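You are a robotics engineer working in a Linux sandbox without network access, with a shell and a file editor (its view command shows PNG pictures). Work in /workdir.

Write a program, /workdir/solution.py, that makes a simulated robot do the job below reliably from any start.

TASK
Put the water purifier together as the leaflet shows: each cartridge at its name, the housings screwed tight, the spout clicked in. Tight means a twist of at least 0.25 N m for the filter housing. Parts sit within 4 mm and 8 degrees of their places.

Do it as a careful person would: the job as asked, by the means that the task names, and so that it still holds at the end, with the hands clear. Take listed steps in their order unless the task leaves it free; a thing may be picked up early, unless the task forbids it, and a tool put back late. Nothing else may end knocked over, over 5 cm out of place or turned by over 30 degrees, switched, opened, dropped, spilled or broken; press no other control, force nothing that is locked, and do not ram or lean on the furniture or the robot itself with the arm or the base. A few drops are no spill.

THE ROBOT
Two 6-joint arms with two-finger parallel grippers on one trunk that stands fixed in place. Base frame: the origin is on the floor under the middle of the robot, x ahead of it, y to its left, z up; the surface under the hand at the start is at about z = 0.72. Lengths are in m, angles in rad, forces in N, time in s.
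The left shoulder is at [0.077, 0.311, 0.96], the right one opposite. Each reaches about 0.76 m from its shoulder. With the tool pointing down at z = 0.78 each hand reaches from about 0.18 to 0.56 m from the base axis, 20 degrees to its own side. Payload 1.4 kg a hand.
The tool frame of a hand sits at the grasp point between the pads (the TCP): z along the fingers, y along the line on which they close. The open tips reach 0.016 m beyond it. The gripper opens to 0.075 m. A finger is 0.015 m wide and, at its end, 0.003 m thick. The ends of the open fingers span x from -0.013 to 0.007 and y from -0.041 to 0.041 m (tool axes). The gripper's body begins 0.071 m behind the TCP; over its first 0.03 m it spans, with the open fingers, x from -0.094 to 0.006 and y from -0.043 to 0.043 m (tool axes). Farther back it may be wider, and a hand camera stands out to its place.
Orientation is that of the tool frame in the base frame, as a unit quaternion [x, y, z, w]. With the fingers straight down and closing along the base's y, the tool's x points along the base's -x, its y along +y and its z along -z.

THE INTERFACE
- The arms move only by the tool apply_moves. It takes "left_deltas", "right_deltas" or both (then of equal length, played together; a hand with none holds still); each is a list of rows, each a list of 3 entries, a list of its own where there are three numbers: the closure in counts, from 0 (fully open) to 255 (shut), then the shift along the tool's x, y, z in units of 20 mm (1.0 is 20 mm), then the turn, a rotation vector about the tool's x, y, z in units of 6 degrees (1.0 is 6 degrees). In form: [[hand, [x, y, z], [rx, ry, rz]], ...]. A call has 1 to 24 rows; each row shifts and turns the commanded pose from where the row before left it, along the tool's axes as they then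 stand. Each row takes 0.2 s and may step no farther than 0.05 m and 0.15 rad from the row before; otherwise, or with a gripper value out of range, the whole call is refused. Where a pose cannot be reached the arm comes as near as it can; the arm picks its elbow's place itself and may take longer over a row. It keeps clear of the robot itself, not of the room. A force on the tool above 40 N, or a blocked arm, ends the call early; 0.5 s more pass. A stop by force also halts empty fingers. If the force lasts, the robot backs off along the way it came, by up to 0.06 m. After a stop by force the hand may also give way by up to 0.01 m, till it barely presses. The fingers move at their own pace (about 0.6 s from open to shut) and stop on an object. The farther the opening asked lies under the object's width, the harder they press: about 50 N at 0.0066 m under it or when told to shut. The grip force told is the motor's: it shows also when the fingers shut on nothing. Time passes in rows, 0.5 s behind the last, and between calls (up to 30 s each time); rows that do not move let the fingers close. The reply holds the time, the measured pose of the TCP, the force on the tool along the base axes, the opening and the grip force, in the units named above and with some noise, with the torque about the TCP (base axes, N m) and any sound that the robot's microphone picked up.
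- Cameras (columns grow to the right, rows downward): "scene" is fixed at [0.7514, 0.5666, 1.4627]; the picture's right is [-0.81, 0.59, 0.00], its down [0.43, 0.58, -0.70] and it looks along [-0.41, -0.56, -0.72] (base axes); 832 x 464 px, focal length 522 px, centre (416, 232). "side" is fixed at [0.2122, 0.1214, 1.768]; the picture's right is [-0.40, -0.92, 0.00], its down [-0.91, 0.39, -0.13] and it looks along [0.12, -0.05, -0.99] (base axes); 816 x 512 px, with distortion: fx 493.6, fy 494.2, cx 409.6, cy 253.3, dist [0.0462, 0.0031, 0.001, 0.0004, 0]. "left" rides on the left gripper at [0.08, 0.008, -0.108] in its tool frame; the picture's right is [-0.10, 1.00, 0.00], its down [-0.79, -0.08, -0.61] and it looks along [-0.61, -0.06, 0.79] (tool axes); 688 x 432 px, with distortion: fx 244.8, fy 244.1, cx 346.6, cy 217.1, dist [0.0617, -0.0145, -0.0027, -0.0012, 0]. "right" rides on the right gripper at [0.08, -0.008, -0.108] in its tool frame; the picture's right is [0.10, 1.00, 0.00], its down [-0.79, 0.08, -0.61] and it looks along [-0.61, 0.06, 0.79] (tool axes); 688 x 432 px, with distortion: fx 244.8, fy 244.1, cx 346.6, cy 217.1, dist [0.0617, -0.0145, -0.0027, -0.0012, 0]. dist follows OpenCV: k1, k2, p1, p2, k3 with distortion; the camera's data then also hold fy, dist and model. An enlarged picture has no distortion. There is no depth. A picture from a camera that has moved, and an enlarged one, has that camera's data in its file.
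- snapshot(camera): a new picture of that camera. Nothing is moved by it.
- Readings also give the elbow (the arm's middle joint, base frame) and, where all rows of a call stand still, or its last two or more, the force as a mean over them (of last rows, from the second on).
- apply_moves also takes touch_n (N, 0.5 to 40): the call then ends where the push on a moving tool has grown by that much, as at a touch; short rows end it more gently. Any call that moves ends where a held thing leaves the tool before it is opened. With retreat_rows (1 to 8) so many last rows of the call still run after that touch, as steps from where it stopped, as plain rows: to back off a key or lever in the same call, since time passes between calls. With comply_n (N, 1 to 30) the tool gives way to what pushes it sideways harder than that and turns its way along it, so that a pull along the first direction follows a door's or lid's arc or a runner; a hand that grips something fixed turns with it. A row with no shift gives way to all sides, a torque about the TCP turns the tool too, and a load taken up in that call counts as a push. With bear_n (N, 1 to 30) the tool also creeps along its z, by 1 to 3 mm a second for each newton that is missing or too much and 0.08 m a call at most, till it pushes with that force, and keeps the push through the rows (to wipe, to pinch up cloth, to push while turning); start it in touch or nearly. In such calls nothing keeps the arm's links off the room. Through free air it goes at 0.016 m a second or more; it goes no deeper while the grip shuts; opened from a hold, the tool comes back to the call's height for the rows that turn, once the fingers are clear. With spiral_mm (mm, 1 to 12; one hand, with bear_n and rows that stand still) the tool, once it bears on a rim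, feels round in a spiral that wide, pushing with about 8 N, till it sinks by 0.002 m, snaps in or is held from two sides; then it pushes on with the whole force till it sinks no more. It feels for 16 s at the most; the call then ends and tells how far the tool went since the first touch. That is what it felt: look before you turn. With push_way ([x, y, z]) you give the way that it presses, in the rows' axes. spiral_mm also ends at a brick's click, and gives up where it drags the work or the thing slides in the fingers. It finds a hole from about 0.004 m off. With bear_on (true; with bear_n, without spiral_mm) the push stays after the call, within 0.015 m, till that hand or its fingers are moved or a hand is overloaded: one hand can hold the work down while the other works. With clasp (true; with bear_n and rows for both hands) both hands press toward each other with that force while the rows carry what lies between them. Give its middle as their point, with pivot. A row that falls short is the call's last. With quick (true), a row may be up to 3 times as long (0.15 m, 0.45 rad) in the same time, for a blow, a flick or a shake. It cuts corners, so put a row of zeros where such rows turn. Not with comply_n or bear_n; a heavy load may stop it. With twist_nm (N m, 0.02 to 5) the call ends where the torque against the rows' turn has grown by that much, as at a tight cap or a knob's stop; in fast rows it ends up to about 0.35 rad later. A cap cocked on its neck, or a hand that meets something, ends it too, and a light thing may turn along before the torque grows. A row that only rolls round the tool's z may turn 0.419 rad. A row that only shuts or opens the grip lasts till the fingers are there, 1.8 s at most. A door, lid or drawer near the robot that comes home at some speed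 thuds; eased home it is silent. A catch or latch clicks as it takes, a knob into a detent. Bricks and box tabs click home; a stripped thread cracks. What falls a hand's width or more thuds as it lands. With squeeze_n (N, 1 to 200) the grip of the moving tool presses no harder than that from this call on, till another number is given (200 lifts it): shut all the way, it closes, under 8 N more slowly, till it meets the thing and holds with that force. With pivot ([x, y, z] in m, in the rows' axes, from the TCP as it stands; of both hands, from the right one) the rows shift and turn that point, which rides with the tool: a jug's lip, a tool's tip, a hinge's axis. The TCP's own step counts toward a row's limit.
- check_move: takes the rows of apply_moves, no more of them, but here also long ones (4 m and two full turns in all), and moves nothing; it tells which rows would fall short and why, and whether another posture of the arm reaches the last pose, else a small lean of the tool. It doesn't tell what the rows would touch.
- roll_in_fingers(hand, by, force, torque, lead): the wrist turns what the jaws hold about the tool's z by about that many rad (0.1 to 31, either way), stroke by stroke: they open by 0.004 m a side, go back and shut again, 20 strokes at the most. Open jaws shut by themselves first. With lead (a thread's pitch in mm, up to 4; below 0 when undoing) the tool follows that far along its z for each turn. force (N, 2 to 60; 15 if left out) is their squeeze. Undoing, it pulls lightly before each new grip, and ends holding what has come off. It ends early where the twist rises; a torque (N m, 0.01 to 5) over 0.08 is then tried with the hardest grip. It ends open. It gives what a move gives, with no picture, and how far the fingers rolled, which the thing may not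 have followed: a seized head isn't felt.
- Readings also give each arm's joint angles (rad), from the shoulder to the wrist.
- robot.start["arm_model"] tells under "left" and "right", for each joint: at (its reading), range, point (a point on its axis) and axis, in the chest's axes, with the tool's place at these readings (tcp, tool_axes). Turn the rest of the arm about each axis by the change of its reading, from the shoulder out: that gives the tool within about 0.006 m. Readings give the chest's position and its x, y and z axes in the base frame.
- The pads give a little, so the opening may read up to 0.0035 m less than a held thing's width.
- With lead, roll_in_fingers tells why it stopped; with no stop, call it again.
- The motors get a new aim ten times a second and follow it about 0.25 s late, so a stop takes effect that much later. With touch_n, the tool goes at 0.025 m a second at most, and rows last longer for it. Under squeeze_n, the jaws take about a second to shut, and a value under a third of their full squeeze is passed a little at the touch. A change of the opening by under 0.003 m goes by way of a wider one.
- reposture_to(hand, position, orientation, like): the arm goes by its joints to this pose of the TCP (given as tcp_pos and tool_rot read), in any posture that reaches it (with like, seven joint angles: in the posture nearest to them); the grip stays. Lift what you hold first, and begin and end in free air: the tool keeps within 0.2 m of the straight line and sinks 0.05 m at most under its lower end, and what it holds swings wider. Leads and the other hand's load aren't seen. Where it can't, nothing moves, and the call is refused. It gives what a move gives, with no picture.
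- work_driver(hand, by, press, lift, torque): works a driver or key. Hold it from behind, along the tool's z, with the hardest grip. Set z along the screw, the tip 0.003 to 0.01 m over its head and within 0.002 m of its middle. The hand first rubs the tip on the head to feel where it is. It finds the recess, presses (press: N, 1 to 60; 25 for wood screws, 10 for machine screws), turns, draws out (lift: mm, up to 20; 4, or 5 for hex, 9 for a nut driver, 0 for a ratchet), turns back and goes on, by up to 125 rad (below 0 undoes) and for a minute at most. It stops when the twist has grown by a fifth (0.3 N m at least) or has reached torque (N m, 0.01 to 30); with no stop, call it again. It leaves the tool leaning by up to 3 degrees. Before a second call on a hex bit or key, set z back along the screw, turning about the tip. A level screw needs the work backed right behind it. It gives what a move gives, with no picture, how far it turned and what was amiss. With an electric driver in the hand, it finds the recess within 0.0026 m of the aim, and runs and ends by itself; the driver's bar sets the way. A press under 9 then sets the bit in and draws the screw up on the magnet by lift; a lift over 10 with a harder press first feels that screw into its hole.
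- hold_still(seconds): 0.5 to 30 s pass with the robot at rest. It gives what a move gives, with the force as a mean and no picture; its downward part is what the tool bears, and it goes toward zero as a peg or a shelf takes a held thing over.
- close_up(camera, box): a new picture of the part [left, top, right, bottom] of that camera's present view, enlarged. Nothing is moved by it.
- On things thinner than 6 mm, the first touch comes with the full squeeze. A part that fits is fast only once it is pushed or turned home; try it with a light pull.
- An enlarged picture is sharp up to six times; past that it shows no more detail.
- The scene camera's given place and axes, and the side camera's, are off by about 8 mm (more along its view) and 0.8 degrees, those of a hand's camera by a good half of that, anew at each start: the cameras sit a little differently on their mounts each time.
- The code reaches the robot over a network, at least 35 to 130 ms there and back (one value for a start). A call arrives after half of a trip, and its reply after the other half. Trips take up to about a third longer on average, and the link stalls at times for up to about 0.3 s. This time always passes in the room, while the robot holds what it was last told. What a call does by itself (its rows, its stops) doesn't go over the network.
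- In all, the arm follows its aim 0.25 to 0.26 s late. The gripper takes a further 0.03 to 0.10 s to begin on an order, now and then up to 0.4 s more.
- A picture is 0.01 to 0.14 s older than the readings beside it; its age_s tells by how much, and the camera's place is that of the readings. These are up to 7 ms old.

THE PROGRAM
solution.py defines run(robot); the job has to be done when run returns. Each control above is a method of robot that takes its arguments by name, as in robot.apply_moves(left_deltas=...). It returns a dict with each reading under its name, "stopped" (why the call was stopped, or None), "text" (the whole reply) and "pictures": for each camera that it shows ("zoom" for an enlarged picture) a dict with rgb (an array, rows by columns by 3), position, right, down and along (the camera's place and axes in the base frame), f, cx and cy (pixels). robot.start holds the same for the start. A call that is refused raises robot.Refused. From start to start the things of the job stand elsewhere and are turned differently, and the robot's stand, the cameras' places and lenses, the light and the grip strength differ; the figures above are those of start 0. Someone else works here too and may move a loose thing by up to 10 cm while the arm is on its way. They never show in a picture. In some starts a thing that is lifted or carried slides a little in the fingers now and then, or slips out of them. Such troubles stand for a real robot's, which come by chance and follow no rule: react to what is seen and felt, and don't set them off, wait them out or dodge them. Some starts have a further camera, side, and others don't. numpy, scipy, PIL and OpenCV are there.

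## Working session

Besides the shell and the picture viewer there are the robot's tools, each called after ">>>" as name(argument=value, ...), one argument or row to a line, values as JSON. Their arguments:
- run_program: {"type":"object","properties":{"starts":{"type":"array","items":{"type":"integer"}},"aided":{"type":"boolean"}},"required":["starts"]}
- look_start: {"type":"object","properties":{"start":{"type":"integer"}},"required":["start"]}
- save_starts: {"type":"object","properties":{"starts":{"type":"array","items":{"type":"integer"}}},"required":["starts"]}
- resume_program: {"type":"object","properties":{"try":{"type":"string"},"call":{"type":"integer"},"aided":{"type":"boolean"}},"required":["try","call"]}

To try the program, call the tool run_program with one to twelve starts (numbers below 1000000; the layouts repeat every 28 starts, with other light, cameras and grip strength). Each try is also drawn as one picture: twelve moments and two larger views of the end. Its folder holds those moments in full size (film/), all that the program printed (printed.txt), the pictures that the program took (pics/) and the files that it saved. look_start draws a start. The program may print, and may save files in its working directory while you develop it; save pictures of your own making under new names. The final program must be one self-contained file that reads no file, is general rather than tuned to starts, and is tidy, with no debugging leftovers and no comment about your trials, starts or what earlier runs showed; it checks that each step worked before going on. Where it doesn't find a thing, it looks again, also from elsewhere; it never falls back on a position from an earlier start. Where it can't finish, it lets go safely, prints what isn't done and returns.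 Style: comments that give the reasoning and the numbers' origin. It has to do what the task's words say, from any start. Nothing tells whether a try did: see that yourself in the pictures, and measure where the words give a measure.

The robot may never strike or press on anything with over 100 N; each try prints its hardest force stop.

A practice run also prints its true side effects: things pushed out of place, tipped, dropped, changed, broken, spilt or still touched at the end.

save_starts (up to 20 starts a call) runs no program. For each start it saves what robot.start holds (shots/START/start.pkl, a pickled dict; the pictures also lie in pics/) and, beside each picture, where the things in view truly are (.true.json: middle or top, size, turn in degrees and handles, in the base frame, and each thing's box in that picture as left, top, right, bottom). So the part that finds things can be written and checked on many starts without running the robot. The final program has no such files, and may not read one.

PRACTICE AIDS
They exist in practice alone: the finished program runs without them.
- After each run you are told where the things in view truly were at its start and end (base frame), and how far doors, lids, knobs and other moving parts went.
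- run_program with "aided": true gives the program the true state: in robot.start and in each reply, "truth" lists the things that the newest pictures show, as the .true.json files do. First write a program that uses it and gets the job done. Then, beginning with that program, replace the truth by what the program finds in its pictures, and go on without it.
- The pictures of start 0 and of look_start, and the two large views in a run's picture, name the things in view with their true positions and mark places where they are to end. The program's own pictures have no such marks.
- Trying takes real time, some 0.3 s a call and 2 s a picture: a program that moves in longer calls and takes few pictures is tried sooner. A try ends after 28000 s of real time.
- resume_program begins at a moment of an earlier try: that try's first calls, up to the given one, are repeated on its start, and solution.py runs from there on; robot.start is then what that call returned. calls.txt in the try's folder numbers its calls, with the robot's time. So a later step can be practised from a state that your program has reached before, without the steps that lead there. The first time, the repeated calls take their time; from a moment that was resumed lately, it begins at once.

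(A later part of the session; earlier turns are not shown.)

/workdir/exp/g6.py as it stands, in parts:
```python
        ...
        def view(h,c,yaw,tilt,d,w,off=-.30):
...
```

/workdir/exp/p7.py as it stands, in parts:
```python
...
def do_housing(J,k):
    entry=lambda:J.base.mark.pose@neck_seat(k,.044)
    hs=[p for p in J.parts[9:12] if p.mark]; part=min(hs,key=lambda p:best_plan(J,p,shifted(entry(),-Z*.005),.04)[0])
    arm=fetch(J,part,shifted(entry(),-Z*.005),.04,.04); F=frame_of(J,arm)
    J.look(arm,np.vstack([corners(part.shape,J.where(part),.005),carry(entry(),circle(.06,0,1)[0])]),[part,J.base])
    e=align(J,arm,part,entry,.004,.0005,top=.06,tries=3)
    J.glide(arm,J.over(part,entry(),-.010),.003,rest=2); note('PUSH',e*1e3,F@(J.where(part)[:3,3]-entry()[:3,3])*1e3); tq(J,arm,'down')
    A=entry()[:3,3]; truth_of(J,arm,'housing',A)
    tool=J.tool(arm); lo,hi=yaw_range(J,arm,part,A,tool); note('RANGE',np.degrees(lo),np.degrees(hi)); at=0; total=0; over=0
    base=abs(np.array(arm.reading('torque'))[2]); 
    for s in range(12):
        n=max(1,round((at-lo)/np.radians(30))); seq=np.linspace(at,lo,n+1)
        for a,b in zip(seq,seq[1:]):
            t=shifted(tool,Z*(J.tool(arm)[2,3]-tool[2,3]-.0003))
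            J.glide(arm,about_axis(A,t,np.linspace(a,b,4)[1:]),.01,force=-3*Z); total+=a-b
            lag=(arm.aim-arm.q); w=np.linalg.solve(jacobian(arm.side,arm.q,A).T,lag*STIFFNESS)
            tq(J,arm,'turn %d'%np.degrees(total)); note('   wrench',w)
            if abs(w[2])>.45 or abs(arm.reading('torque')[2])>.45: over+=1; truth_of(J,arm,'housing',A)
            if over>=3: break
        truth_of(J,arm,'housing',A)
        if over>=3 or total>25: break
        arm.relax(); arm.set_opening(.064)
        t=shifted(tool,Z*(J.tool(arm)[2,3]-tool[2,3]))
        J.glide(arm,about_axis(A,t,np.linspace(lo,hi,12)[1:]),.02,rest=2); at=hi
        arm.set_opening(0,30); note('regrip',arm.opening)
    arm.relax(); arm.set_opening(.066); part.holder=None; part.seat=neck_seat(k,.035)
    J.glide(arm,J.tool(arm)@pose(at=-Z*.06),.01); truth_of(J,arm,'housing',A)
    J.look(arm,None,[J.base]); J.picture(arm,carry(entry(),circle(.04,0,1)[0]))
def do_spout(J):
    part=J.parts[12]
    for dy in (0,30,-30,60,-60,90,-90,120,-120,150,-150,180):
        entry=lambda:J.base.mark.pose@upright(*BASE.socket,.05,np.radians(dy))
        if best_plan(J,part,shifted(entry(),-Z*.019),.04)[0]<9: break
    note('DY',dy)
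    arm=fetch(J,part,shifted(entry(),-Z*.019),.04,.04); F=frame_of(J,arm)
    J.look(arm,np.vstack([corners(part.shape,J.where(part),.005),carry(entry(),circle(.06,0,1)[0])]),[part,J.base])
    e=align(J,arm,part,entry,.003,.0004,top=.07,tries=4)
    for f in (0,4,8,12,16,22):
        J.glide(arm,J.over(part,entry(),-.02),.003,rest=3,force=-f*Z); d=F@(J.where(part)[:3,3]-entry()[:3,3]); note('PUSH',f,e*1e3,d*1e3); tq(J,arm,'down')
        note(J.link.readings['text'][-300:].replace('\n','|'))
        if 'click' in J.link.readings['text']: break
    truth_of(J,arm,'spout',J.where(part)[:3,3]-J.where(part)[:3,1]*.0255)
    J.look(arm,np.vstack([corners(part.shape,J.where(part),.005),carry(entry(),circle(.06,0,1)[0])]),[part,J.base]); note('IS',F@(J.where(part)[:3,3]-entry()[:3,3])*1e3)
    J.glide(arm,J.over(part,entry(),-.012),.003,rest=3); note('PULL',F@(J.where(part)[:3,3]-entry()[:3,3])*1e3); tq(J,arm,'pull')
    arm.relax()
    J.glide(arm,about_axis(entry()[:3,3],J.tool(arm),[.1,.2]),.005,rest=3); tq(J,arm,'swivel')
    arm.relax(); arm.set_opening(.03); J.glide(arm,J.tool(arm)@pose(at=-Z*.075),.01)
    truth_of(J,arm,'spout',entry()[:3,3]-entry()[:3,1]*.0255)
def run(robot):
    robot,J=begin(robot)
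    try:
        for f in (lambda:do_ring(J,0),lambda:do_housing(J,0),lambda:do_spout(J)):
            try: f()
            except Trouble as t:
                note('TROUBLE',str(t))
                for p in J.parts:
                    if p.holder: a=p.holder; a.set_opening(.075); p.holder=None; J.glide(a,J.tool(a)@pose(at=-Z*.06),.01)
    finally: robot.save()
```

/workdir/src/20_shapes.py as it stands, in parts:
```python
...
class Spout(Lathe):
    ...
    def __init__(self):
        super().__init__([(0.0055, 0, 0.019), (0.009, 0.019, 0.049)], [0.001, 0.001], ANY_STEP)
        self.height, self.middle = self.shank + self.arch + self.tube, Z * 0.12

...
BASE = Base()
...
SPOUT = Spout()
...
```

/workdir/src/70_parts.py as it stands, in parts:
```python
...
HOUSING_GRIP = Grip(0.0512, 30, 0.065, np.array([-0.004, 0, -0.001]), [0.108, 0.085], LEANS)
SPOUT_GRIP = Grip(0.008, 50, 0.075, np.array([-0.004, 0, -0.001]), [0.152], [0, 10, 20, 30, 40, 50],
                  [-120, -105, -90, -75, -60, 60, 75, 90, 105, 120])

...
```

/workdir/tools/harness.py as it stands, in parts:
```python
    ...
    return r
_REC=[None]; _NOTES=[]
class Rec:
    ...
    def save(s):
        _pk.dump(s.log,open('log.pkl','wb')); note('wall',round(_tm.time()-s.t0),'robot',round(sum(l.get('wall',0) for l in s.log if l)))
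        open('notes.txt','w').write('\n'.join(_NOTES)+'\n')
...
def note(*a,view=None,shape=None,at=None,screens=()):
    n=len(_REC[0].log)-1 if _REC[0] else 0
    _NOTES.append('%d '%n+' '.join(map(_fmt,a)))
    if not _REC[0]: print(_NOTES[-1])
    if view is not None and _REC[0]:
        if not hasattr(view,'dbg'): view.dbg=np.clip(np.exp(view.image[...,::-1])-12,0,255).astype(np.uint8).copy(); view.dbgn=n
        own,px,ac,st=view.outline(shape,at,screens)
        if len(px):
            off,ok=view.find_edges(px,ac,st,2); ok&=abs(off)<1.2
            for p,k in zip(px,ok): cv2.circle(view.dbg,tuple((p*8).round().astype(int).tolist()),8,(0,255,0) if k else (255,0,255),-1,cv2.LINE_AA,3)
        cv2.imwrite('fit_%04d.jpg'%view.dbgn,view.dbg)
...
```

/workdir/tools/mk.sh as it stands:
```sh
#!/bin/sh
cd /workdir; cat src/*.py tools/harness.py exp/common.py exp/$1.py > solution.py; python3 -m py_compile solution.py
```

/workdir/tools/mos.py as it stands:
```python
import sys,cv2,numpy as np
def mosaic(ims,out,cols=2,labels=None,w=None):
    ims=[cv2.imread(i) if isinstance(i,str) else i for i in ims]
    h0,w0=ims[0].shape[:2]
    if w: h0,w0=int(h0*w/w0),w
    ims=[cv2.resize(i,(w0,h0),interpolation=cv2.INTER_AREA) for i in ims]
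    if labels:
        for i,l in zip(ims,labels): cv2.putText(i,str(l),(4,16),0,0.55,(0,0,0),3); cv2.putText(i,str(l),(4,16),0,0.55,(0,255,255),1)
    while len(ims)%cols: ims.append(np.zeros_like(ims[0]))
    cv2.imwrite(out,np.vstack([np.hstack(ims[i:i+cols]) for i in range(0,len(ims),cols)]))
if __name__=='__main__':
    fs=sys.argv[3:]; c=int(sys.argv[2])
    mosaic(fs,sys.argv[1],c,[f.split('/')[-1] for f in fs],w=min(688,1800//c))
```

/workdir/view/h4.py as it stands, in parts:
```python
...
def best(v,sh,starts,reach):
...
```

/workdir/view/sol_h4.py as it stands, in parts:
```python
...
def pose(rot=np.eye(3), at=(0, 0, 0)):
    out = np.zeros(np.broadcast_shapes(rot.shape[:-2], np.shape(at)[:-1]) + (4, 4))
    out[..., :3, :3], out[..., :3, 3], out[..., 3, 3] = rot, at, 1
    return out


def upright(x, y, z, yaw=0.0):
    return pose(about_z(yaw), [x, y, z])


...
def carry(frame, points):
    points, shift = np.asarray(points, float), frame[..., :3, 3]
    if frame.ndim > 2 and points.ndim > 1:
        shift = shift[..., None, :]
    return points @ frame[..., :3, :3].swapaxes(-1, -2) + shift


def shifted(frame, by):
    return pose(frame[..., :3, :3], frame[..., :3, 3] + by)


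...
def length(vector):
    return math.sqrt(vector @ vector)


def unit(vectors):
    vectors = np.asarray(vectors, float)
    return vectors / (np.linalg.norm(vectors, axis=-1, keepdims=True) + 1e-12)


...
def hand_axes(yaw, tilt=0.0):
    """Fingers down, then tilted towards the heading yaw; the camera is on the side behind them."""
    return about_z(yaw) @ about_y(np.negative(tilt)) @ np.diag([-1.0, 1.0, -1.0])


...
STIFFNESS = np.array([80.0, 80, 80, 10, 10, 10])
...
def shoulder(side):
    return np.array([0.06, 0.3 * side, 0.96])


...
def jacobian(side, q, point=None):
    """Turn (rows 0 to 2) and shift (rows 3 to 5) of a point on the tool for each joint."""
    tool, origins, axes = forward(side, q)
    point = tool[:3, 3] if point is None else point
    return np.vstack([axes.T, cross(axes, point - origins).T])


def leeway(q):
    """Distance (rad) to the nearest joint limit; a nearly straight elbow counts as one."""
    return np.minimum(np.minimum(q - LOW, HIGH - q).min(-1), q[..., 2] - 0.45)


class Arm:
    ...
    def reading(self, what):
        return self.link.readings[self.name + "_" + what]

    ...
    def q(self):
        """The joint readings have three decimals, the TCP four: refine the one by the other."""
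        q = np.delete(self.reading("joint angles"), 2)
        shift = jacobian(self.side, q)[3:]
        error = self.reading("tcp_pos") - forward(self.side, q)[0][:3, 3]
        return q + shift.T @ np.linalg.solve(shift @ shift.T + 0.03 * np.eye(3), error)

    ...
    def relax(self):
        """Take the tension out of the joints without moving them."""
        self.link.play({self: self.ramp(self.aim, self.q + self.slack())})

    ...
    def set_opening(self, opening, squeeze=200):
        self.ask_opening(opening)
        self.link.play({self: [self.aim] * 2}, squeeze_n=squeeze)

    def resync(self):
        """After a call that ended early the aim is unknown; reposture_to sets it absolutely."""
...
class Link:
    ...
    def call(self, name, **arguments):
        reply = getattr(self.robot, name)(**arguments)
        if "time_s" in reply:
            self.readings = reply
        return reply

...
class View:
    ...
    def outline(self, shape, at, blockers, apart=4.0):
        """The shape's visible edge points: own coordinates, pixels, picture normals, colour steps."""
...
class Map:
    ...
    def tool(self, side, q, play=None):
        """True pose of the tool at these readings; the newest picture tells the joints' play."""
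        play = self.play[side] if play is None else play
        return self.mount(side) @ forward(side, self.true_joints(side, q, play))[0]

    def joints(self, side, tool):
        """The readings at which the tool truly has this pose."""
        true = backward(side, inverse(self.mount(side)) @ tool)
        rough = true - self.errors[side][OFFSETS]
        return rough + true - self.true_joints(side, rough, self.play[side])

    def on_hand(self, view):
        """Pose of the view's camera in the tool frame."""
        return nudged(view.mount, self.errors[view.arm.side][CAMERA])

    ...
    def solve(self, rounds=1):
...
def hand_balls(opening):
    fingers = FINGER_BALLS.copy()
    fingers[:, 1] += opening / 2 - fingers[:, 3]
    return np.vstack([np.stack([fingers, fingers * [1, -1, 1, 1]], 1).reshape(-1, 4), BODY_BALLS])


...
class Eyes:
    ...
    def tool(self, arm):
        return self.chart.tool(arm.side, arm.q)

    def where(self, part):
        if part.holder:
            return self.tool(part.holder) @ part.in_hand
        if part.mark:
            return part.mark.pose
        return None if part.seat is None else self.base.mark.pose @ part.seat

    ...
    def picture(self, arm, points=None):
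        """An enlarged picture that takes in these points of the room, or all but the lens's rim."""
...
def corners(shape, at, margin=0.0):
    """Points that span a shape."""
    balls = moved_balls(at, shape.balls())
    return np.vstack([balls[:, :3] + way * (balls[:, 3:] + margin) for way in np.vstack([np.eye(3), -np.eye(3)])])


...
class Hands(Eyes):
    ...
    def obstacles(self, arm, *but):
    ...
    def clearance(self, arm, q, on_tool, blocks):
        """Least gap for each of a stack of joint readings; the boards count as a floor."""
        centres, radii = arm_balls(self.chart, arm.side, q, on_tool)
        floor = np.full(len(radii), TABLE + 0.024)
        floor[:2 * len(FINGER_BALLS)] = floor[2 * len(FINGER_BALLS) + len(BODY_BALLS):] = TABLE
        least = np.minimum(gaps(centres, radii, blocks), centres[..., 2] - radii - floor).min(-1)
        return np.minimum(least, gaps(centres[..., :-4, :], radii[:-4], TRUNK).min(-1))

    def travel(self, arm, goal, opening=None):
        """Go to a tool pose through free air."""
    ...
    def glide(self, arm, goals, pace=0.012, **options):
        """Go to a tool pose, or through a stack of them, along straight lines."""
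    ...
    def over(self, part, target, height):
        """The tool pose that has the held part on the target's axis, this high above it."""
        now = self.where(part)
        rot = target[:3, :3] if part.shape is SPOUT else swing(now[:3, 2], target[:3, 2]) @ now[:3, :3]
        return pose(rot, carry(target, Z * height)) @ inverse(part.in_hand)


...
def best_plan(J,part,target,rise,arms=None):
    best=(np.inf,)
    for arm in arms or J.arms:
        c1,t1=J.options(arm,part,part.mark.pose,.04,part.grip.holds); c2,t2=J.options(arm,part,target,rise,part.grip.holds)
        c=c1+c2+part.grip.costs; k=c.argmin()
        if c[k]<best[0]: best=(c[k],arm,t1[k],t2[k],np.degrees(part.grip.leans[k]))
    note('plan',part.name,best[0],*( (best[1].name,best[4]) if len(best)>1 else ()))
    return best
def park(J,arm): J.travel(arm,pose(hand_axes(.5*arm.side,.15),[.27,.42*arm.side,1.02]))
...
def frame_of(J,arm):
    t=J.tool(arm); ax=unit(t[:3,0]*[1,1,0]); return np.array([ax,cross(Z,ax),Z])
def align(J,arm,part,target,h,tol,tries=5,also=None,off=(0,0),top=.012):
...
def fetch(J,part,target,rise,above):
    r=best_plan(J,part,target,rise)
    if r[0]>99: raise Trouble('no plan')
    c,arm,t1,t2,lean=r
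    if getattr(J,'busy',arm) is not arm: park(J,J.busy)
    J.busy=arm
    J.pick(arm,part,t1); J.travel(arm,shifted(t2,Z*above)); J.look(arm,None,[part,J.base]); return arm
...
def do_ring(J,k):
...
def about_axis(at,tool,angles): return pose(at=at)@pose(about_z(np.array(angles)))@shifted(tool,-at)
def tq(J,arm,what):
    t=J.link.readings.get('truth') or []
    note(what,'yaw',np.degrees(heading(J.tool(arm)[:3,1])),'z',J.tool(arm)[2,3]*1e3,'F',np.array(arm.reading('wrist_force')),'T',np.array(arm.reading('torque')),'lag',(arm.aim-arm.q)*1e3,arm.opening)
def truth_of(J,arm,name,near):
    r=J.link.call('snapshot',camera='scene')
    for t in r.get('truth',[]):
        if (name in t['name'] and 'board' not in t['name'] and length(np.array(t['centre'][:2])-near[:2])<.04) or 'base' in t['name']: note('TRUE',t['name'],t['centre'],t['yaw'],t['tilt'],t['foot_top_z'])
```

```bash
cd /workdir && python3 - <<'EOF'
s=open('src/70_parts.py').read()
s=s.replace("""[0, 10, 20, 30, 40, 50],
                  [-120, -105, -90, -75, -60, 60, 75, 90, 105, 120])""","""[0, 10, 20, 30, 40, 50], [-90, 90])""")
open('src/70_parts.py','w').write(s)
s=open('src/20_shapes.py').read()
s=s.replace("[(0.0055, 0, 0.019), (0.009, 0.019, 0.049)], [0.001, 0.001]","[(0.005, 0, 0.018), (0.009, 0.018, 0.048)], [0.0005, 0.001]")
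open('src/20_shapes.py','w').write(s)
s=open('tools/harness.py').read()
s=s.replace("_REC=[None]; _NOTES=[]","_REC=[None]; _NOTES=[]; _FITS=[]")
s=s.replace("        own,px,ac,st=view.outline(shape,at,screens)\n","        own,px,ac,st=view.outline(shape,at,screens); _FITS.append((n,_NOTES[-1],at))\n")
s=s.replace("_pk.dump(s.log,open('log.pkl','wb'));","_pk.dump(s.log,open('log.pkl','wb')); _pk.dump(_FITS,open('fits.pkl','wb'));")
open('tools/harness.py','w').write(s)
s=open('exp/p7.py').read()
s=s.replace("""            lag=(arm.aim-arm.q); w=np.linalg.solve(jacobian(arm.side,arm.q,A).T,lag*STIFFNESS)
            tq(J,arm,'turn %d'%np.degrees(total)); note('   wrench',w)
            if abs(w[2])>.45 or abs(arm.reading('torque')[2])>.45: over+=1; truth_of(J,arm,'housing',A)
""","""            tq(J,arm,'turn %d'%np.degrees(total))
            if abs(arm.reading('torque')[2])>.3: over+=1; truth_of(J,arm,'housing',A)
""").replace("over>=3","over>=4")
s=s.replace("""    J.glide(arm,J.tool(arm)@pose(at=-Z*.06),.01); truth_of(J,arm,'housing',A)""","""    J.glide(arm,about_axis(A,shifted(tool,Z*(J.tool(arm)[2,3]-tool[2,3])),np.linspace(b,0,8)[1:]),.02,rest=2)
    J.glide(arm,J.tool(arm)@pose(at=-Z*.06),.01); truth_of(J,arm,'housing',A)""")
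s=s.replace("e=align(J,arm,part,entry,.004,.0005,top=.06,tries=3)","e=align(J,arm,part,entry,.004,.001,top=.14,tries=2)")
i=s.index('def do_spout'); j=s.index('def run')
s=s[:i]+'''def side_look(J,arm,pts,dist,want):
    "camera of arm looks at the points from about direction want"
    mid=pts.mean(0); cam=J.chart.on_hand(J.lenses[arm]); ray=cam[:3,:3]@unit([0,-.35,1]); best=(np.inf,)
    for yaw in np.radians(np.arange(-180,180,10)):
        for tilt in np.radians(np.arange(-20,90,10)):
            R=hand_axes(yaw,tilt); g=pose(R,mid-R@(cam[:3,3]+ray*dist)); q=J.chart.joints(arm.side,g)
            if leeway(q)<.1: continue
            c=length(R@ray-want)
            if c<best[0] and J.clearance(arm,q[None],hand_balls(.075),J.obstacles(arm))[0]>.01: best=(c,g)
    note('SIDE',best[0])
    if best[0]<9: J.travel(arm,best[1]); J.picture(arm,pts)
def do_spout(J):
    part=J.parts[12]
    for dy in (0,30,-30,60,-60,90,-90,120,-120,150,-150,180):
        entry=lambda:J.base.mark.pose@upright(*BASE.socket,.05,np.radians(dy))
        if best_plan(J,part,shifted(entry(),-Z*.019),.04)[0]<9: break
    note('DY',dy)
    arm=fetch(J,part,shifted(entry(),-Z*.019),.04,.04); F=frame_of(J,arm); other=[a for a in J.arms if a is not arm][0]
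    at=J.where(part)
    for pts,d in ((carry(at,[[0,0,-.005],[0,0,.06]]),.16),(corners(SPOUT,at),.22)):
        try: side_look(J,other,pts,d,at[:3,0]*np.sign(at[:3,0]@(at[:3,3]-shoulder(other.side))))
        except Trouble as t: note('T',str(t))
    park(J,other)
    e=align(J,arm,part,entry,.003,.001,top=.2,tries=2,off=(2.,1.))
    J.glide(arm,J.over(part,shifted(entry(),(2*F[0]+F[1])*1e-3),-.001),.002,rest=2); arm.relax()
    way=J.tool(arm)[:3,:3].T@-Z
    r=J.link.call('apply_moves',**{arm.name+'_deltas':[[255,[0,0,0],[0,0,0]]]*2},bear_n=8,spiral_mm=5,push_way=way.tolist())
    note('SPIRAL',r['text'][:700].replace('\\n','|'),F@(J.where(part)[:3,3]-entry()[:3,3])*1e3); arm.resync()
    truth_of(J,arm,'spout',J.where(part)[:3,3]-J.where(part)[:3,1]*.0255)
    d=F@(J.where(part)[:3,3]-entry()[:3,3])
    if d[2]>-.012:
        J.glide(arm,shifted(J.tool(arm),Z*.01),.004,rest=2)
        e=align(J,arm,part,entry,.003,.0004,top=.2,tries=3)
        J.glide(arm,J.over(part,entry(),-.02),.003,rest=3); d=F@(J.where(part)[:3,3]-entry()[:3,3]); note('PUSH',e*1e3,d*1e3); tq(J,arm,'down')
    arm.relax(); arm.set_opening(.03); part.holder=None; part.seat=upright(*BASE.socket,.032,np.radians(dy)); J.glide(arm,J.tool(arm)@pose(at=-Z*.075),.01)
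    J.picture(arm); truth_of(J,arm,'spout',entry()[:3,3]-entry()[:3,1]*.0255); park(J,arm)
'''+s[j:]
s=s.replace("(lambda:do_ring(J,0),lambda:do_housing(J,0),lambda:do_spout(J))","(lambda:do_spout(J),lambda:do_ring(J,0),lambda:do_housing(J,0))")
open('exp/p7.py','w').write(s)
EOF
tools/mk.sh p7 && echo ok
```

```text
ok
```

>>> run_program(
  starts=[0,6,11,7],
  aided=true,
)

```text
start 0: the program ran to its end; ended at 419 s after 199 calls; force stops 0; side effects: none; picture: runs/024_start0/film.png
truly, at the start (base frame, m): purifier base middle [0.357, -0.06, 0.745], turned 26.0 degrees; seal ring middle [0.363, 0.251, 0.738], turned -95.0 degrees; sediment cartridge middle [0.405, 0.445, 0.77], turned -48.0 degrees; end plug middle [0.236, 0.099, 0.733], turned -8.0 degrees; seal ring middle [0.453, 0.243, 0.738], turned -95.0 degrees; carbon cartridge middle [0.482, 0.387, 0.778], turned -22.0 degrees; end plug middle [0.568, 0.024, 0.733], turned -44.0 degrees; seal ring middle [0.542, 0.235, 0.738], turned -95.0 degrees; mineral cartridge middle [0.265, 0.344, 0.77], turned -43.0 degrees; end plug middle [0.477, 0.115, 0.733], turned -111.0 degrees; filter housing middle [0.33, -0.253, 0.794], turned -94.0 degrees; filter housing middle [0.435, -0.271, 0.794], turned -74.0 degrees; filter housing middle [0.592, -0.192, 0.786], turned -177.0 degrees; purifier spout middle [0.315, -0.342, 0.834], turned -94.0 degrees; housing board middle [0.417, -0.299, 0.736], turned -94.0 degrees; side rail middle [0.44, 0.611, 0.742], turned 0.0 degrees
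truly, at the end (base frame, m): purifier base middle [0.364, -0.045, 0.745], turned 15.0 degrees; seal ring middle [0.268, -0.063, 0.752], turned -164.0 degrees; sediment cartridge middle [0.405, 0.445, 0.77], turned -48.0 degrees; end plug middle [0.236, 0.099, 0.733], turned -8.0 degrees; seal ring middle [0.453, 0.243, 0.738], turned -95.0 degrees; carbon cartridge middle [0.482, 0.387, 0.778], turned -22.0 degrees; end plug middle [0.568, 0.024, 0.733], turned -44.0 degrees; seal ring middle [0.542, 0.235, 0.738], turned -95.0 degrees; mineral cartridge middle [0.265, 0.344, 0.77], turned -43.0 degrees; end plug middle [0.477, 0.115, 0.733], turned -111.0 degrees; filter housing middle [0.268, -0.064, 0.821], turned -130.0 degrees; filter housing middle [0.435, -0.271, 0.794], turned -74.0 degrees; filter housing middle [0.592, -0.192, 0.786], turned -177.0 degrees; purifier spout middle [0.524, -0.103, 0.727], turned -122.0 degrees; housing board middle [0.417, -0.299, 0.736], turned -94.0 degrees; tea packet middle [0.43, -0.59, 0.731], turned -82.0 degrees

start 6: the program ran to its end; ended at 446 s after 214 calls; force stops 0; side effects: none; picture: runs/024_start6/film.png
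truly, at the start (base frame, m): purifier base middle [0.468, 0.067, 0.745], turned -90.0 degrees; seal ring middle [0.377, 0.275, 0.738], turned -89.0 degrees; sediment cartridge middle [0.452, 0.495, 0.77], turned 42.0 degrees; end plug middle [0.247, 0.293, 0.733], turned 101.0 degrees; seal ring middle [0.467, 0.277, 0.738], turned -89.0 degrees; carbon cartridge middle [0.548, 0.506, 0.77], turned 141.0 degrees; end plug middle [0.579, 0.157, 0.733], turned -110.0 degrees; seal ring middle [0.557, 0.279, 0.738], turned -89.0 degrees; mineral cartridge middle [0.269, 0.425, 0.77], turned -68.0 degrees; end plug middle [0.304, 0.516, 0.733], turned -122.0 degrees; filter housing middle [0.244, -0.18, 0.786], turned 117.0 degrees; filter housing middle [0.338, -0.118, 0.786], turned 17.0 degrees; filter housing middle [0.463, -0.28, 0.794], turned 176.0 degrees; purifier spout middle [0.38, -0.334, 0.834], turned -88.0 degrees; cartridge board middle [0.466, 0.341, 0.731], turned -89.0 degrees; housing board middle [0.477, -0.281, 0.736], turned -88.0 degrees
truly, at the end (base frame, m): purifier base middle [0.467, 0.067, 0.745], turned -91.0 degrees; seal ring middle [0.476, 0.165, 0.752], turned -109.0 degrees; sediment cartridge middle [0.452, 0.495, 0.77], turned 42.0 degrees; end plug middle [0.247, 0.293, 0.733], turned 101.0 degrees; seal ring middle [0.467, 0.277, 0.738], turned -89.0 degrees; carbon cartridge middle [0.548, 0.506, 0.77], turned 141.0 degrees; end plug middle [0.579, 0.157, 0.733], turned -110.0 degrees; seal ring middle [0.557, 0.279, 0.738], turned -89.0 degrees; mineral cartridge middle [0.269, 0.425, 0.77], turned -68.0 degrees; end plug middle [0.304, 0.516, 0.733], turned -122.0 degrees; filter housing middle [0.244, -0.18, 0.786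], turned 117.0 degrees; filter housing middle [0.476, 0.165, 0.821], turned 56.0 degrees; filter housing middle [0.463, -0.28, 0.794], turned 176.0 degrees; purifier spout middle [0.368, -0.044, 0.746], turned 154.0 degrees; cartridge board middle [0.466, 0.341, 0.731], turned -89.0 degrees; water purifier leaflet middle [0.738, 0.095, 0.853], turned -90.0 degrees

start 11: the program ran to its end; ended at 380 s after 187 calls; force stops 0; side effects: none; picture: runs/024_start11/film.png
truly, at the start (base frame, m): purifier base middle [0.417, -0.14, 0.745], turned -103.0 degrees; seal ring middle [0.273, 0.086, 0.738], turned -87.0 degrees; sediment cartridge middle [0.54, 0.324, 0.77], turned 155.0 degrees; end plug middle [0.266, -0.121, 0.733], turned -67.0 degrees; seal ring middle [0.363, 0.091, 0.738], turned -87.0 degrees; carbon cartridge middle [0.59, 0.189, 0.77], turned 169.0 degrees; end plug middle [0.199, -0.031, 0.733], turned -62.0 degrees; seal ring middle [0.453, 0.095, 0.738], turned -87.0 degrees; mineral cartridge middle [0.31, 0.3, 0.77], turned -85.0 degrees; end plug middle [0.211, 0.112, 0.733], turned -1.0 degrees; filter housing middle [0.216, -0.289, 0.786], turned -97.0 degrees; filter housing middle [0.371, -0.383, 0.794], turned -26.0 degrees; filter housing middle [0.396, -0.477, 0.794], turned 39.0 degrees; purifier spout middle [0.273, -0.496, 0.834], turned -92.0 degrees; housing board middle [0.373, -0.449, 0.736], turned -92.0 degrees; cartridge board middle [0.36, 0.155, 0.731], turned -87.0 degrees
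truly, at the end (base frame, m): purifier base middle [0.404, -0.133, 0.745], turned -110.0 degrees; seal ring middle [0.445, -0.043, 0.752], turned -137.0 degrees; sediment cartridge middle [0.54, 0.324, 0.77], turned 155.0 degrees; end plug middle [0.266, -0.121, 0.733], turned -67.0 degrees; seal ring middle [0.358, 0.091, 0.738], turned -88.0 degrees; carbon cartridge middle [0.59, 0.189, 0.77], turned 169.0 degrees; end plug middle [0.199, -0.031, 0.733], turned -62.0 degrees; seal ring middle [0.447, 0.093, 0.738], turned -88.0 degrees; mineral cartridge middle [0.31, 0.3, 0.77], turned -85.0 degrees; end plug middle [0.211, 0.112, 0.733], turned -1.0 degrees; filter housing middle [0.216, -0.289, 0.786], turned -97.0 degrees; filter housing middle [0.445, -0.043, 0.821], turned 27.0 degrees; filter housing middle [0.396, -0.477, 0.794], turned 39.0 degrees; purifier spout middle [0.273, -0.497, 0.834], turned -92.0 degrees; water purifier leaflet middle [0.64, -0.083, 0.853], turned -84.0 degrees; cartridge board middle [0.356, 0.155, 0.731], turned -88.0 degrees

start 7: the program ran to its end; ended at 447 s after 224 calls; force stops 0; side effects: none; picture: runs/024_start7/film.png
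truly, at the start (base frame, m): purifier base middle [0.405, -0.059, 0.745], turned -93.0 degrees; seal ring middle [0.287, 0.155, 0.738], turned -90.0 degrees; sediment cartridge middle [0.344, 0.377, 0.77], turned -95.0 degrees; end plug middle [0.251, -0.056, 0.733], turned -115.0 degrees; seal ring middle [0.375, 0.156, 0.738], turned -90.0 degrees; carbon cartridge middle [0.502, 0.309, 0.778], turned 40.0 degrees; end plug middle [0.208, 0.014, 0.732], turned 129.0 degrees; seal ring middle [0.465, 0.156, 0.738], turned -90.0 degrees; mineral cartridge middle [0.221, 0.074, 0.738], turned 82.0 degrees; end plug middle [0.383, 0.254, 0.741], turned 70.0 degrees; filter housing middle [0.269, -0.331, 0.794], turned -134.0 degrees; filter housing middle [0.392, -0.302, 0.794], turned 141.0 degrees; filter housing middle [0.5, -0.372, 0.794], turned 89.0 degrees; purifier spout middle [0.297, -0.447, 0.834], turned -84.0 degrees; cartridge board middle [0.375, 0.22, 0.731], turned -90.0 degrees; housing board middle [0.389, -0.387, 0.736], turned -84.0 degrees
truly, at the end (base frame, m): purifier base middle [0.404, -0.059, 0.745], turned -93.0 degrees; seal ring middle [0.418, 0.039, 0.752], turned -114.0 degrees; sediment cartridge middle [0.344, 0.377, 0.77], turned -95.0 degrees; end plug middle [0.251, -0.056, 0.733], turned -115.0 degrees; seal ring middle [0.376, 0.156, 0.738], turned -90.0 degrees; carbon cartridge middle [0.503, 0.31, 0.778], turned 40.0 degrees; end plug middle [0.208, 0.014, 0.732], turned 129.0 degrees; seal ring middle [0.467, 0.157, 0.738], turned -90.0 degrees; mineral cartridge middle [0.221, 0.074, 0.738], turned 82.0 degrees; end plug middle [0.384, 0.254, 0.741], turned 70.0 degrees; filter housing middle [0.269, -0.331,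 0.794], turned -134.0 degrees; filter housing middle [0.392, -0.302, 0.794], turned 141.0 degrees; filter housing middle [0.418, 0.039, 0.821], turned 106.0 degrees; purifier spout middle [0.315, -0.168, 0.746], turned -167.0 degrees; water purifier leaflet middle [0.656, -0.012, 0.853], turned -84.0 degrees; cartridge board middle [0.376, 0.22, 0.731], turned -90.0 degrees
```

```bash
cd /workdir && cat > tools/turns.py <<'EOF'
import sys,re
for run in sys.argv[1:]:
    print('==',run); out=[]
    for l in open(f'/workdir/runs/{run}/notes.txt'):
        m=re.match(r'\d+ turn (\d+) yaw (\S+) z (\S+) F \[(.*?)\] T \[(.*?)\]',l)
        if m: out.append('%s:%s'%(m[1],m[5].split()[2]))
        elif 'TRUE filter' in l: out.append('<%s %s>'%(l.split(')')[1].split()[0],l.split('(')[2].split()[0]))
        elif 'TRUE purifier base' in l: out.append('b%s'%l.split(')')[1].split()[0])
        elif any(k in l for k in('RANGE','SOUND','regrip','TROUBLE','STOPPED')): out.append('\n'+l.strip()[:100])
    print(' '.join(out))
EOF
python3 tools/turns.py 024_start0 024_start6 024_start11 024_start7; for s in 0 6 7 11; do echo == $s; grep -v -E "pulse|surprise|settle|travel|base \(|plan spout inf" runs/024_start$s/notes.txt | sed -n '/DY/,/plan seal/p' | cut -c1-420; done
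```

```text
== 024_start0
b26 b26 b26 <-106 0.762> 
111 RANGE -80 110 26:0.1 53:0.08 80:0.07 b26 <175 0.762> 
120 regrip 0.0507 111:0.09 143:0.12 175:0.09 206:0.1 238:0.09 270:0.12 b26 <-13 0.761> 
132 regrip 0.0499 301:0.08 333:0.1 365:0.11 396:0.12 428:0.09 460:0.09 b26 <159 0.759> 
144 regrip 0.0503 491:0.1 523:0.1 555:0.14 586:0.1 618:0.08 650:0.09 b26 <-26 0.758> 
156 regrip 0.0504 681:0.1 713:0.09 745:0.13 776:0.12 808:0.12 840:0.09 b26 <148 0.757> 
169 regrip 0.0501 871:0.12 903:0.12 934:0.12 966:0.12 998:0.08 1029:0.12 b26 <-42 0.755> 
181 regrip 0.0497 1061:0.08 1093:0.09 1124:0.88 b25 <-119 0.755> 1156:0.68 b23 <-121 0.755> 1188:0.7 b20 <-125 0.755> 1219:0.81 b15 <-130 0.755> b15 <-130 0.755> b15 <-130 0.755>
== 024_start6
b-90 b-90 b-90 <68 0.762> 
126 RANGE -105 105 26:0.14 52:0.13 78:0.08 105:0.09 b-90 <-35 0.762> 
136 regrip 0.0504 135:0.08 165:0.09 195:0.12 225:0.12 255:0.14 285:0.1 315:0.07 b-90 <115 0.76> 
149 regrip 0.0498 345:0.08 375:0.12 405:0.09 435:0.14 465:0.13 495:0.11 525:0.09 b-90 <-95 0.759> 
162 regrip 0.0504 555:0.12 585:0.11 615:0.12 645:0.13 675:0.08 704:0.12 734:0.06 b-90 <57 0.757> 
175 regrip 0.0504 764:0.1 794:0.1 824:0.14 854:0.12 884:0.11 914:0.13 944:0.11 b-90 <-152 0.756> 
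188 regrip 0.0504 974:0.1 1004:0.16 1034:0.14 1064:0.13 1094:0.61 b-90 <61 0.755> 1124:0.88 b-90 <57 0.755> 1154:0.59 b-90 <56 0.755> b-90 <56 0.755> 
204 regrip 0.0502 1184:0.55 b-91 <56 0.755> b-91 <56 0.755> b-91 <56 0.755>
== 024_start11

19 TROUBLE the spout is not where it was b-103 <46 0.762> 
99 RANGE -105 110 26:0.1 52:0.15 78:0.1 105:0.06 b-103 <-58 0.762> 
109 regrip 0.0501 135:0.09 166:0.1 197:0.1 227:0.09 258:0.11 289:0.08 320:0.12 b-103 <88 0.76> 
122 regrip 0.0503 350:0.12 381:0.14 412:0.13 442:0.09 473:0.14 504:0.08 535:0.09 b-103 <-127 0.759> 
135 regrip 0.0502 565:0.11 596:0.12 627:0.16 657:0.13 688:0.12 719:0.11 750:0.12 b-103 <18 0.757> 
148 regrip 0.0507 780:0.11 811:0.12 842:0.13 872:0.12 903:0.09 934:0.13 965:0.11 b-103 <164 0.756> 
161 regrip 0.0497 995:0.06 1026:0.12 1057:0.1 1087:0.31 b-103 <42 0.755> 1118:0.69 b-103 <36 0.755> 1149:0.28 1180:0.62 b-110 <28 0.755> b-110 <28 0.755> 
177 regrip 0.0499 1210:0.85 b-110 <27 0.755> b-110 <27 0.755> b-110 <27 0.755>
== 024_start7
b-93 b-93 b-93 <116 0.762> 
136 RANGE -85 90 28:0.15 56:0.1 85:0.11 b-93 <32 0.762> 
145 regrip 0.0505 114:0.1 143:0.08 172:0.11 201:0.09 230:0.11 260:0.1 b-93 <-143 0.761> 
157 regrip 0.0504 289:0.1 318:0.11 347:0.12 376:0.08 405:0.13 435:0.07 b-93 <44 0.759> 
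169 regrip 0.0499 464:0.08 493:0.09 522:0.14 551:0.13 580:0.11 610:0.09 b-93 <-132 0.758> 
181 regrip 0.0505 639:0.12 668:0.1 697:0.14 726:0.09 755:0.08 785:0.09 b-93 <51 0.757> 
193 regrip 0.0502 814:0.13 843:0.08 872:0.1 901:0.08 930:0.11 960:0.09 b-93 <-125 0.756> 
205 regrip 0.0501 989:0.09 1018:0.1 1047:0.11 1076:0.13 1105:0.74 b-93 <107 0.755> 1135:0.49 b-93 <107 0.755> b-93 <107 0.755> 
219 regrip 0.0502 1164:0.51 b-93 <106 0.755> 
222 STOPPED apply_moves stopped in row 15 (right hand): the held thing left the tool; the commanded  
222 TROUBLE stopped in row 15 (right hand): the held thing left the tool; the commanded pose is now 
== 0
17 DY -30
17 plan spout 0.3791 right 20
19 observe spout (0.69 159)
28 gripped 0.008 50.4 [ 5.9  1.5 -5.6  0.1 -0.8 -1.2]
31 held spout (0.76 117 [-4.5  4.3 10.2  2.9  0.7  4.6])
31 SIDE inf
31 SIDE inf
42 held spout (0.74 115 [ -0.9 -90.1   0.9 -14.7   0.5   2.8])
42 ALIGN [-10.   -4.1  -5.2] tilt [4.1 1.2]
47 held spout (0.77 124 [-3.1 38.2 12.3  7.2  0.3  1.4])
47 ALIGN [6.3 0.9 0.8] tilt [-1.9 -0. ]
50 SPIRAL time_s: 116.2|left_tcp_pos: [0.2775, 0.4246, 1.0187]|left_tool_rot: [-0.247, 0.965, 0.029, 0.081]|left_wrist_force: [-1.9, 0.0, -2.1]|left_mean force: [-1.98, -0.68, -1.78]|left_torque: [0.03, -0.04, -0.09]|left_opening: 0.075|left_finger_force: 0.0|left_joint angles: [-0.51, -0.061, 0.0, 1.716, 1.316, 1.585, -0.01]|left_elbow: [0.0614, 0.3031, 1.2239]|right_tcp_pos: [0.4403, 0.0274, 0.9008]|right_tool_rot:
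52 TRUE purifier spout (0.439 -0.013 0.852) -4 3 (0.75 0.955)
58 plan seal ring 0.5322 left 20
== 6
17 DY 0
17 plan spout 0.3205 right 20
19 observe spout (0.74 168)
24 gripped 0.0079 45.6 [ 2.  -1.8  1.8  0.8 -0.4 -1.1]
27 held spout (0.7 108 [ -1.4 -11.3  -2.5   0.1   0.4   6.3])
27 SIDE inf
27 SIDE inf
38 held spout (0.72 124 [-0.6 -8.  -4.9 -1.9  0.4  1. ])
38 ALIGN [1.1 0.5 0.6] tilt [0.138 0.042]
46 held spout (0.74 128 [ 0.3 -2.2 -2.7 -0.3 -0.   1.3])
46 ALIGN [0.999 0.529 0.718] tilt [0.164 0.03 ]
49 SPIRAL time_s: 116.1|left_tcp_pos: [0.2757, 0.4164, 1.0203]|left_tool_rot: [-0.231, 0.97, 0.012, 0.078]|left_wrist_force: [-0.7, -1.1, -0.8]|left_mean force: [-1.19, -1.17, -0.98]|left_torque: [0.01, 0.07, 0.05]|left_opening: 0.0749|left_finger_force: 0.0|left_joint angles: [-0.501, -0.068, 0.0, 1.716, 1.337, 1.553, -0.031]|left_elbow: [0.0623, 0.303, 1.2233]|right_tcp_pos: [0.4824, -0.0524, 0.8995]|right_tool_rot
51 TRUE purifier spout (0.461 -0.06 0.853) -90 1 (0.752 0.954)
57 plan seal ring 0.5149 left 20
== 7
17 DY 0
17 plan spout 0.304 right 20
19 observe spout (0.69 157)
28 gripped 0.0079 45.8 [ 1.5 -0.3  1.7 -0.3  0.2  1. ]
31 held spout (0.71 88 [ -2.9   3.5 -11.9   0.    0.2   0.7])
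31 SIDE inf
31 SIDE inf
36 held spout (0.66 95 [ -1.1  -8.7 -10.6   1.6  -0.4   2.6])
36 ALIGN [ 3.8 -0.2 -2.3] tilt [0.143 0.218]
40 held spout (0.7 99 [ -1.3 -10.5  -3.4  -3.7   0.3   3.3])
40 ALIGN [-2.7  0.1  0.2] tilt [0.78  0.157]
43 SPIRAL time_s: 102.7|left_tcp_pos: [0.2694, 0.4228, 1.0172]|left_tool_rot: [-0.28, 0.957, 0.032, 0.066]|left_wrist_force: [-2.4, -1.1, -1.0]|left_mean force: [-1.98, -1.36, -1.57]|left_torque: [-0.03, 0.04, -0.01]|left_opening: 0.0749|left_finger_force: 0.0|left_joint angles: [-0.518, -0.066, 0.0, 1.726, 1.339, 1.602, 0.049]|left_elbow: [0.0617, 0.3032, 1.2239]|right_tcp_pos: [0.4191, -0.1856, 0.9134]|right_tool_r
45 TRUE purifier spout (0.399 -0.184 0.87) -93 2 (0.769 0.972)
55 held spout (0.74 103 [  0.6 123.3  21.3  16.    0.6  -7.3])
55 ALIGN [17.1 -0.1  4.1] tilt [-6.9  0.1]
64 held spout (0.79 103 [ 1.  13.7  1.9 -2.7 -0.   1.2])
64 ALIGN [-3.1  1.2  2.7] tilt [-0.646  0.142]
69 held spout (0.83 107 [-0.5  2.8 -4.7  0.1  0.1 -0.1])
69 ALIGN [0.5 0.2 3.7] tilt [-0.377 -0.1  ]
70 PUSH [0.5 0.2 3.7] [-10.9  -0.   -8.8]
70 down yaw 85.55 z 915.4 F [ 0.7  0.  10.4] T [-0.08  0.37  0.05] lag [  0.2  28.3  45.3 -38.3  -0.6  14.1] 0.0079
76 plan seal ring 0.5015 right 20
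== 11
17 DY 0
17 plan spout 0.2948 right 20
19 observe spout None
19 TROUBLE the spout is not where it was
19 plan seal ring 0.4906 right 20
```

```bash
cd /workdir && python3 - <<'EOF'
import cv2,numpy as np
a=cv2.imread('runs/023_start6/pics/138_zoom.png')[70:290,290:410]
b=cv2.imread('runs/023_start11/pics/093_zoom.png')[80:300,290:410]
c=cv2.imread('runs/023_start6/pics/120_zoom.png')[80:300,290:410]
d=cv2.imread('runs/023_start11/pics/060_zoom.png')[120:340,0:120]
im=np.hstack([cv2.resize(x,None,fx=3.4,fy=3.4,interpolation=cv2.INTER_CUBIC) for x in (a,b,c,d)])
cv2.imwrite('/tmp/m.png',im)
EOF
python3 tools/mos.py /tmp/m2.png 2 runs/024_start0/fit_0019.jpg runs/024_start0/fit_0042.jpg runs/024_start11/fit_0019.jpg runs/024_start7/fit_0069.jpg
```

```text
(no output)
```

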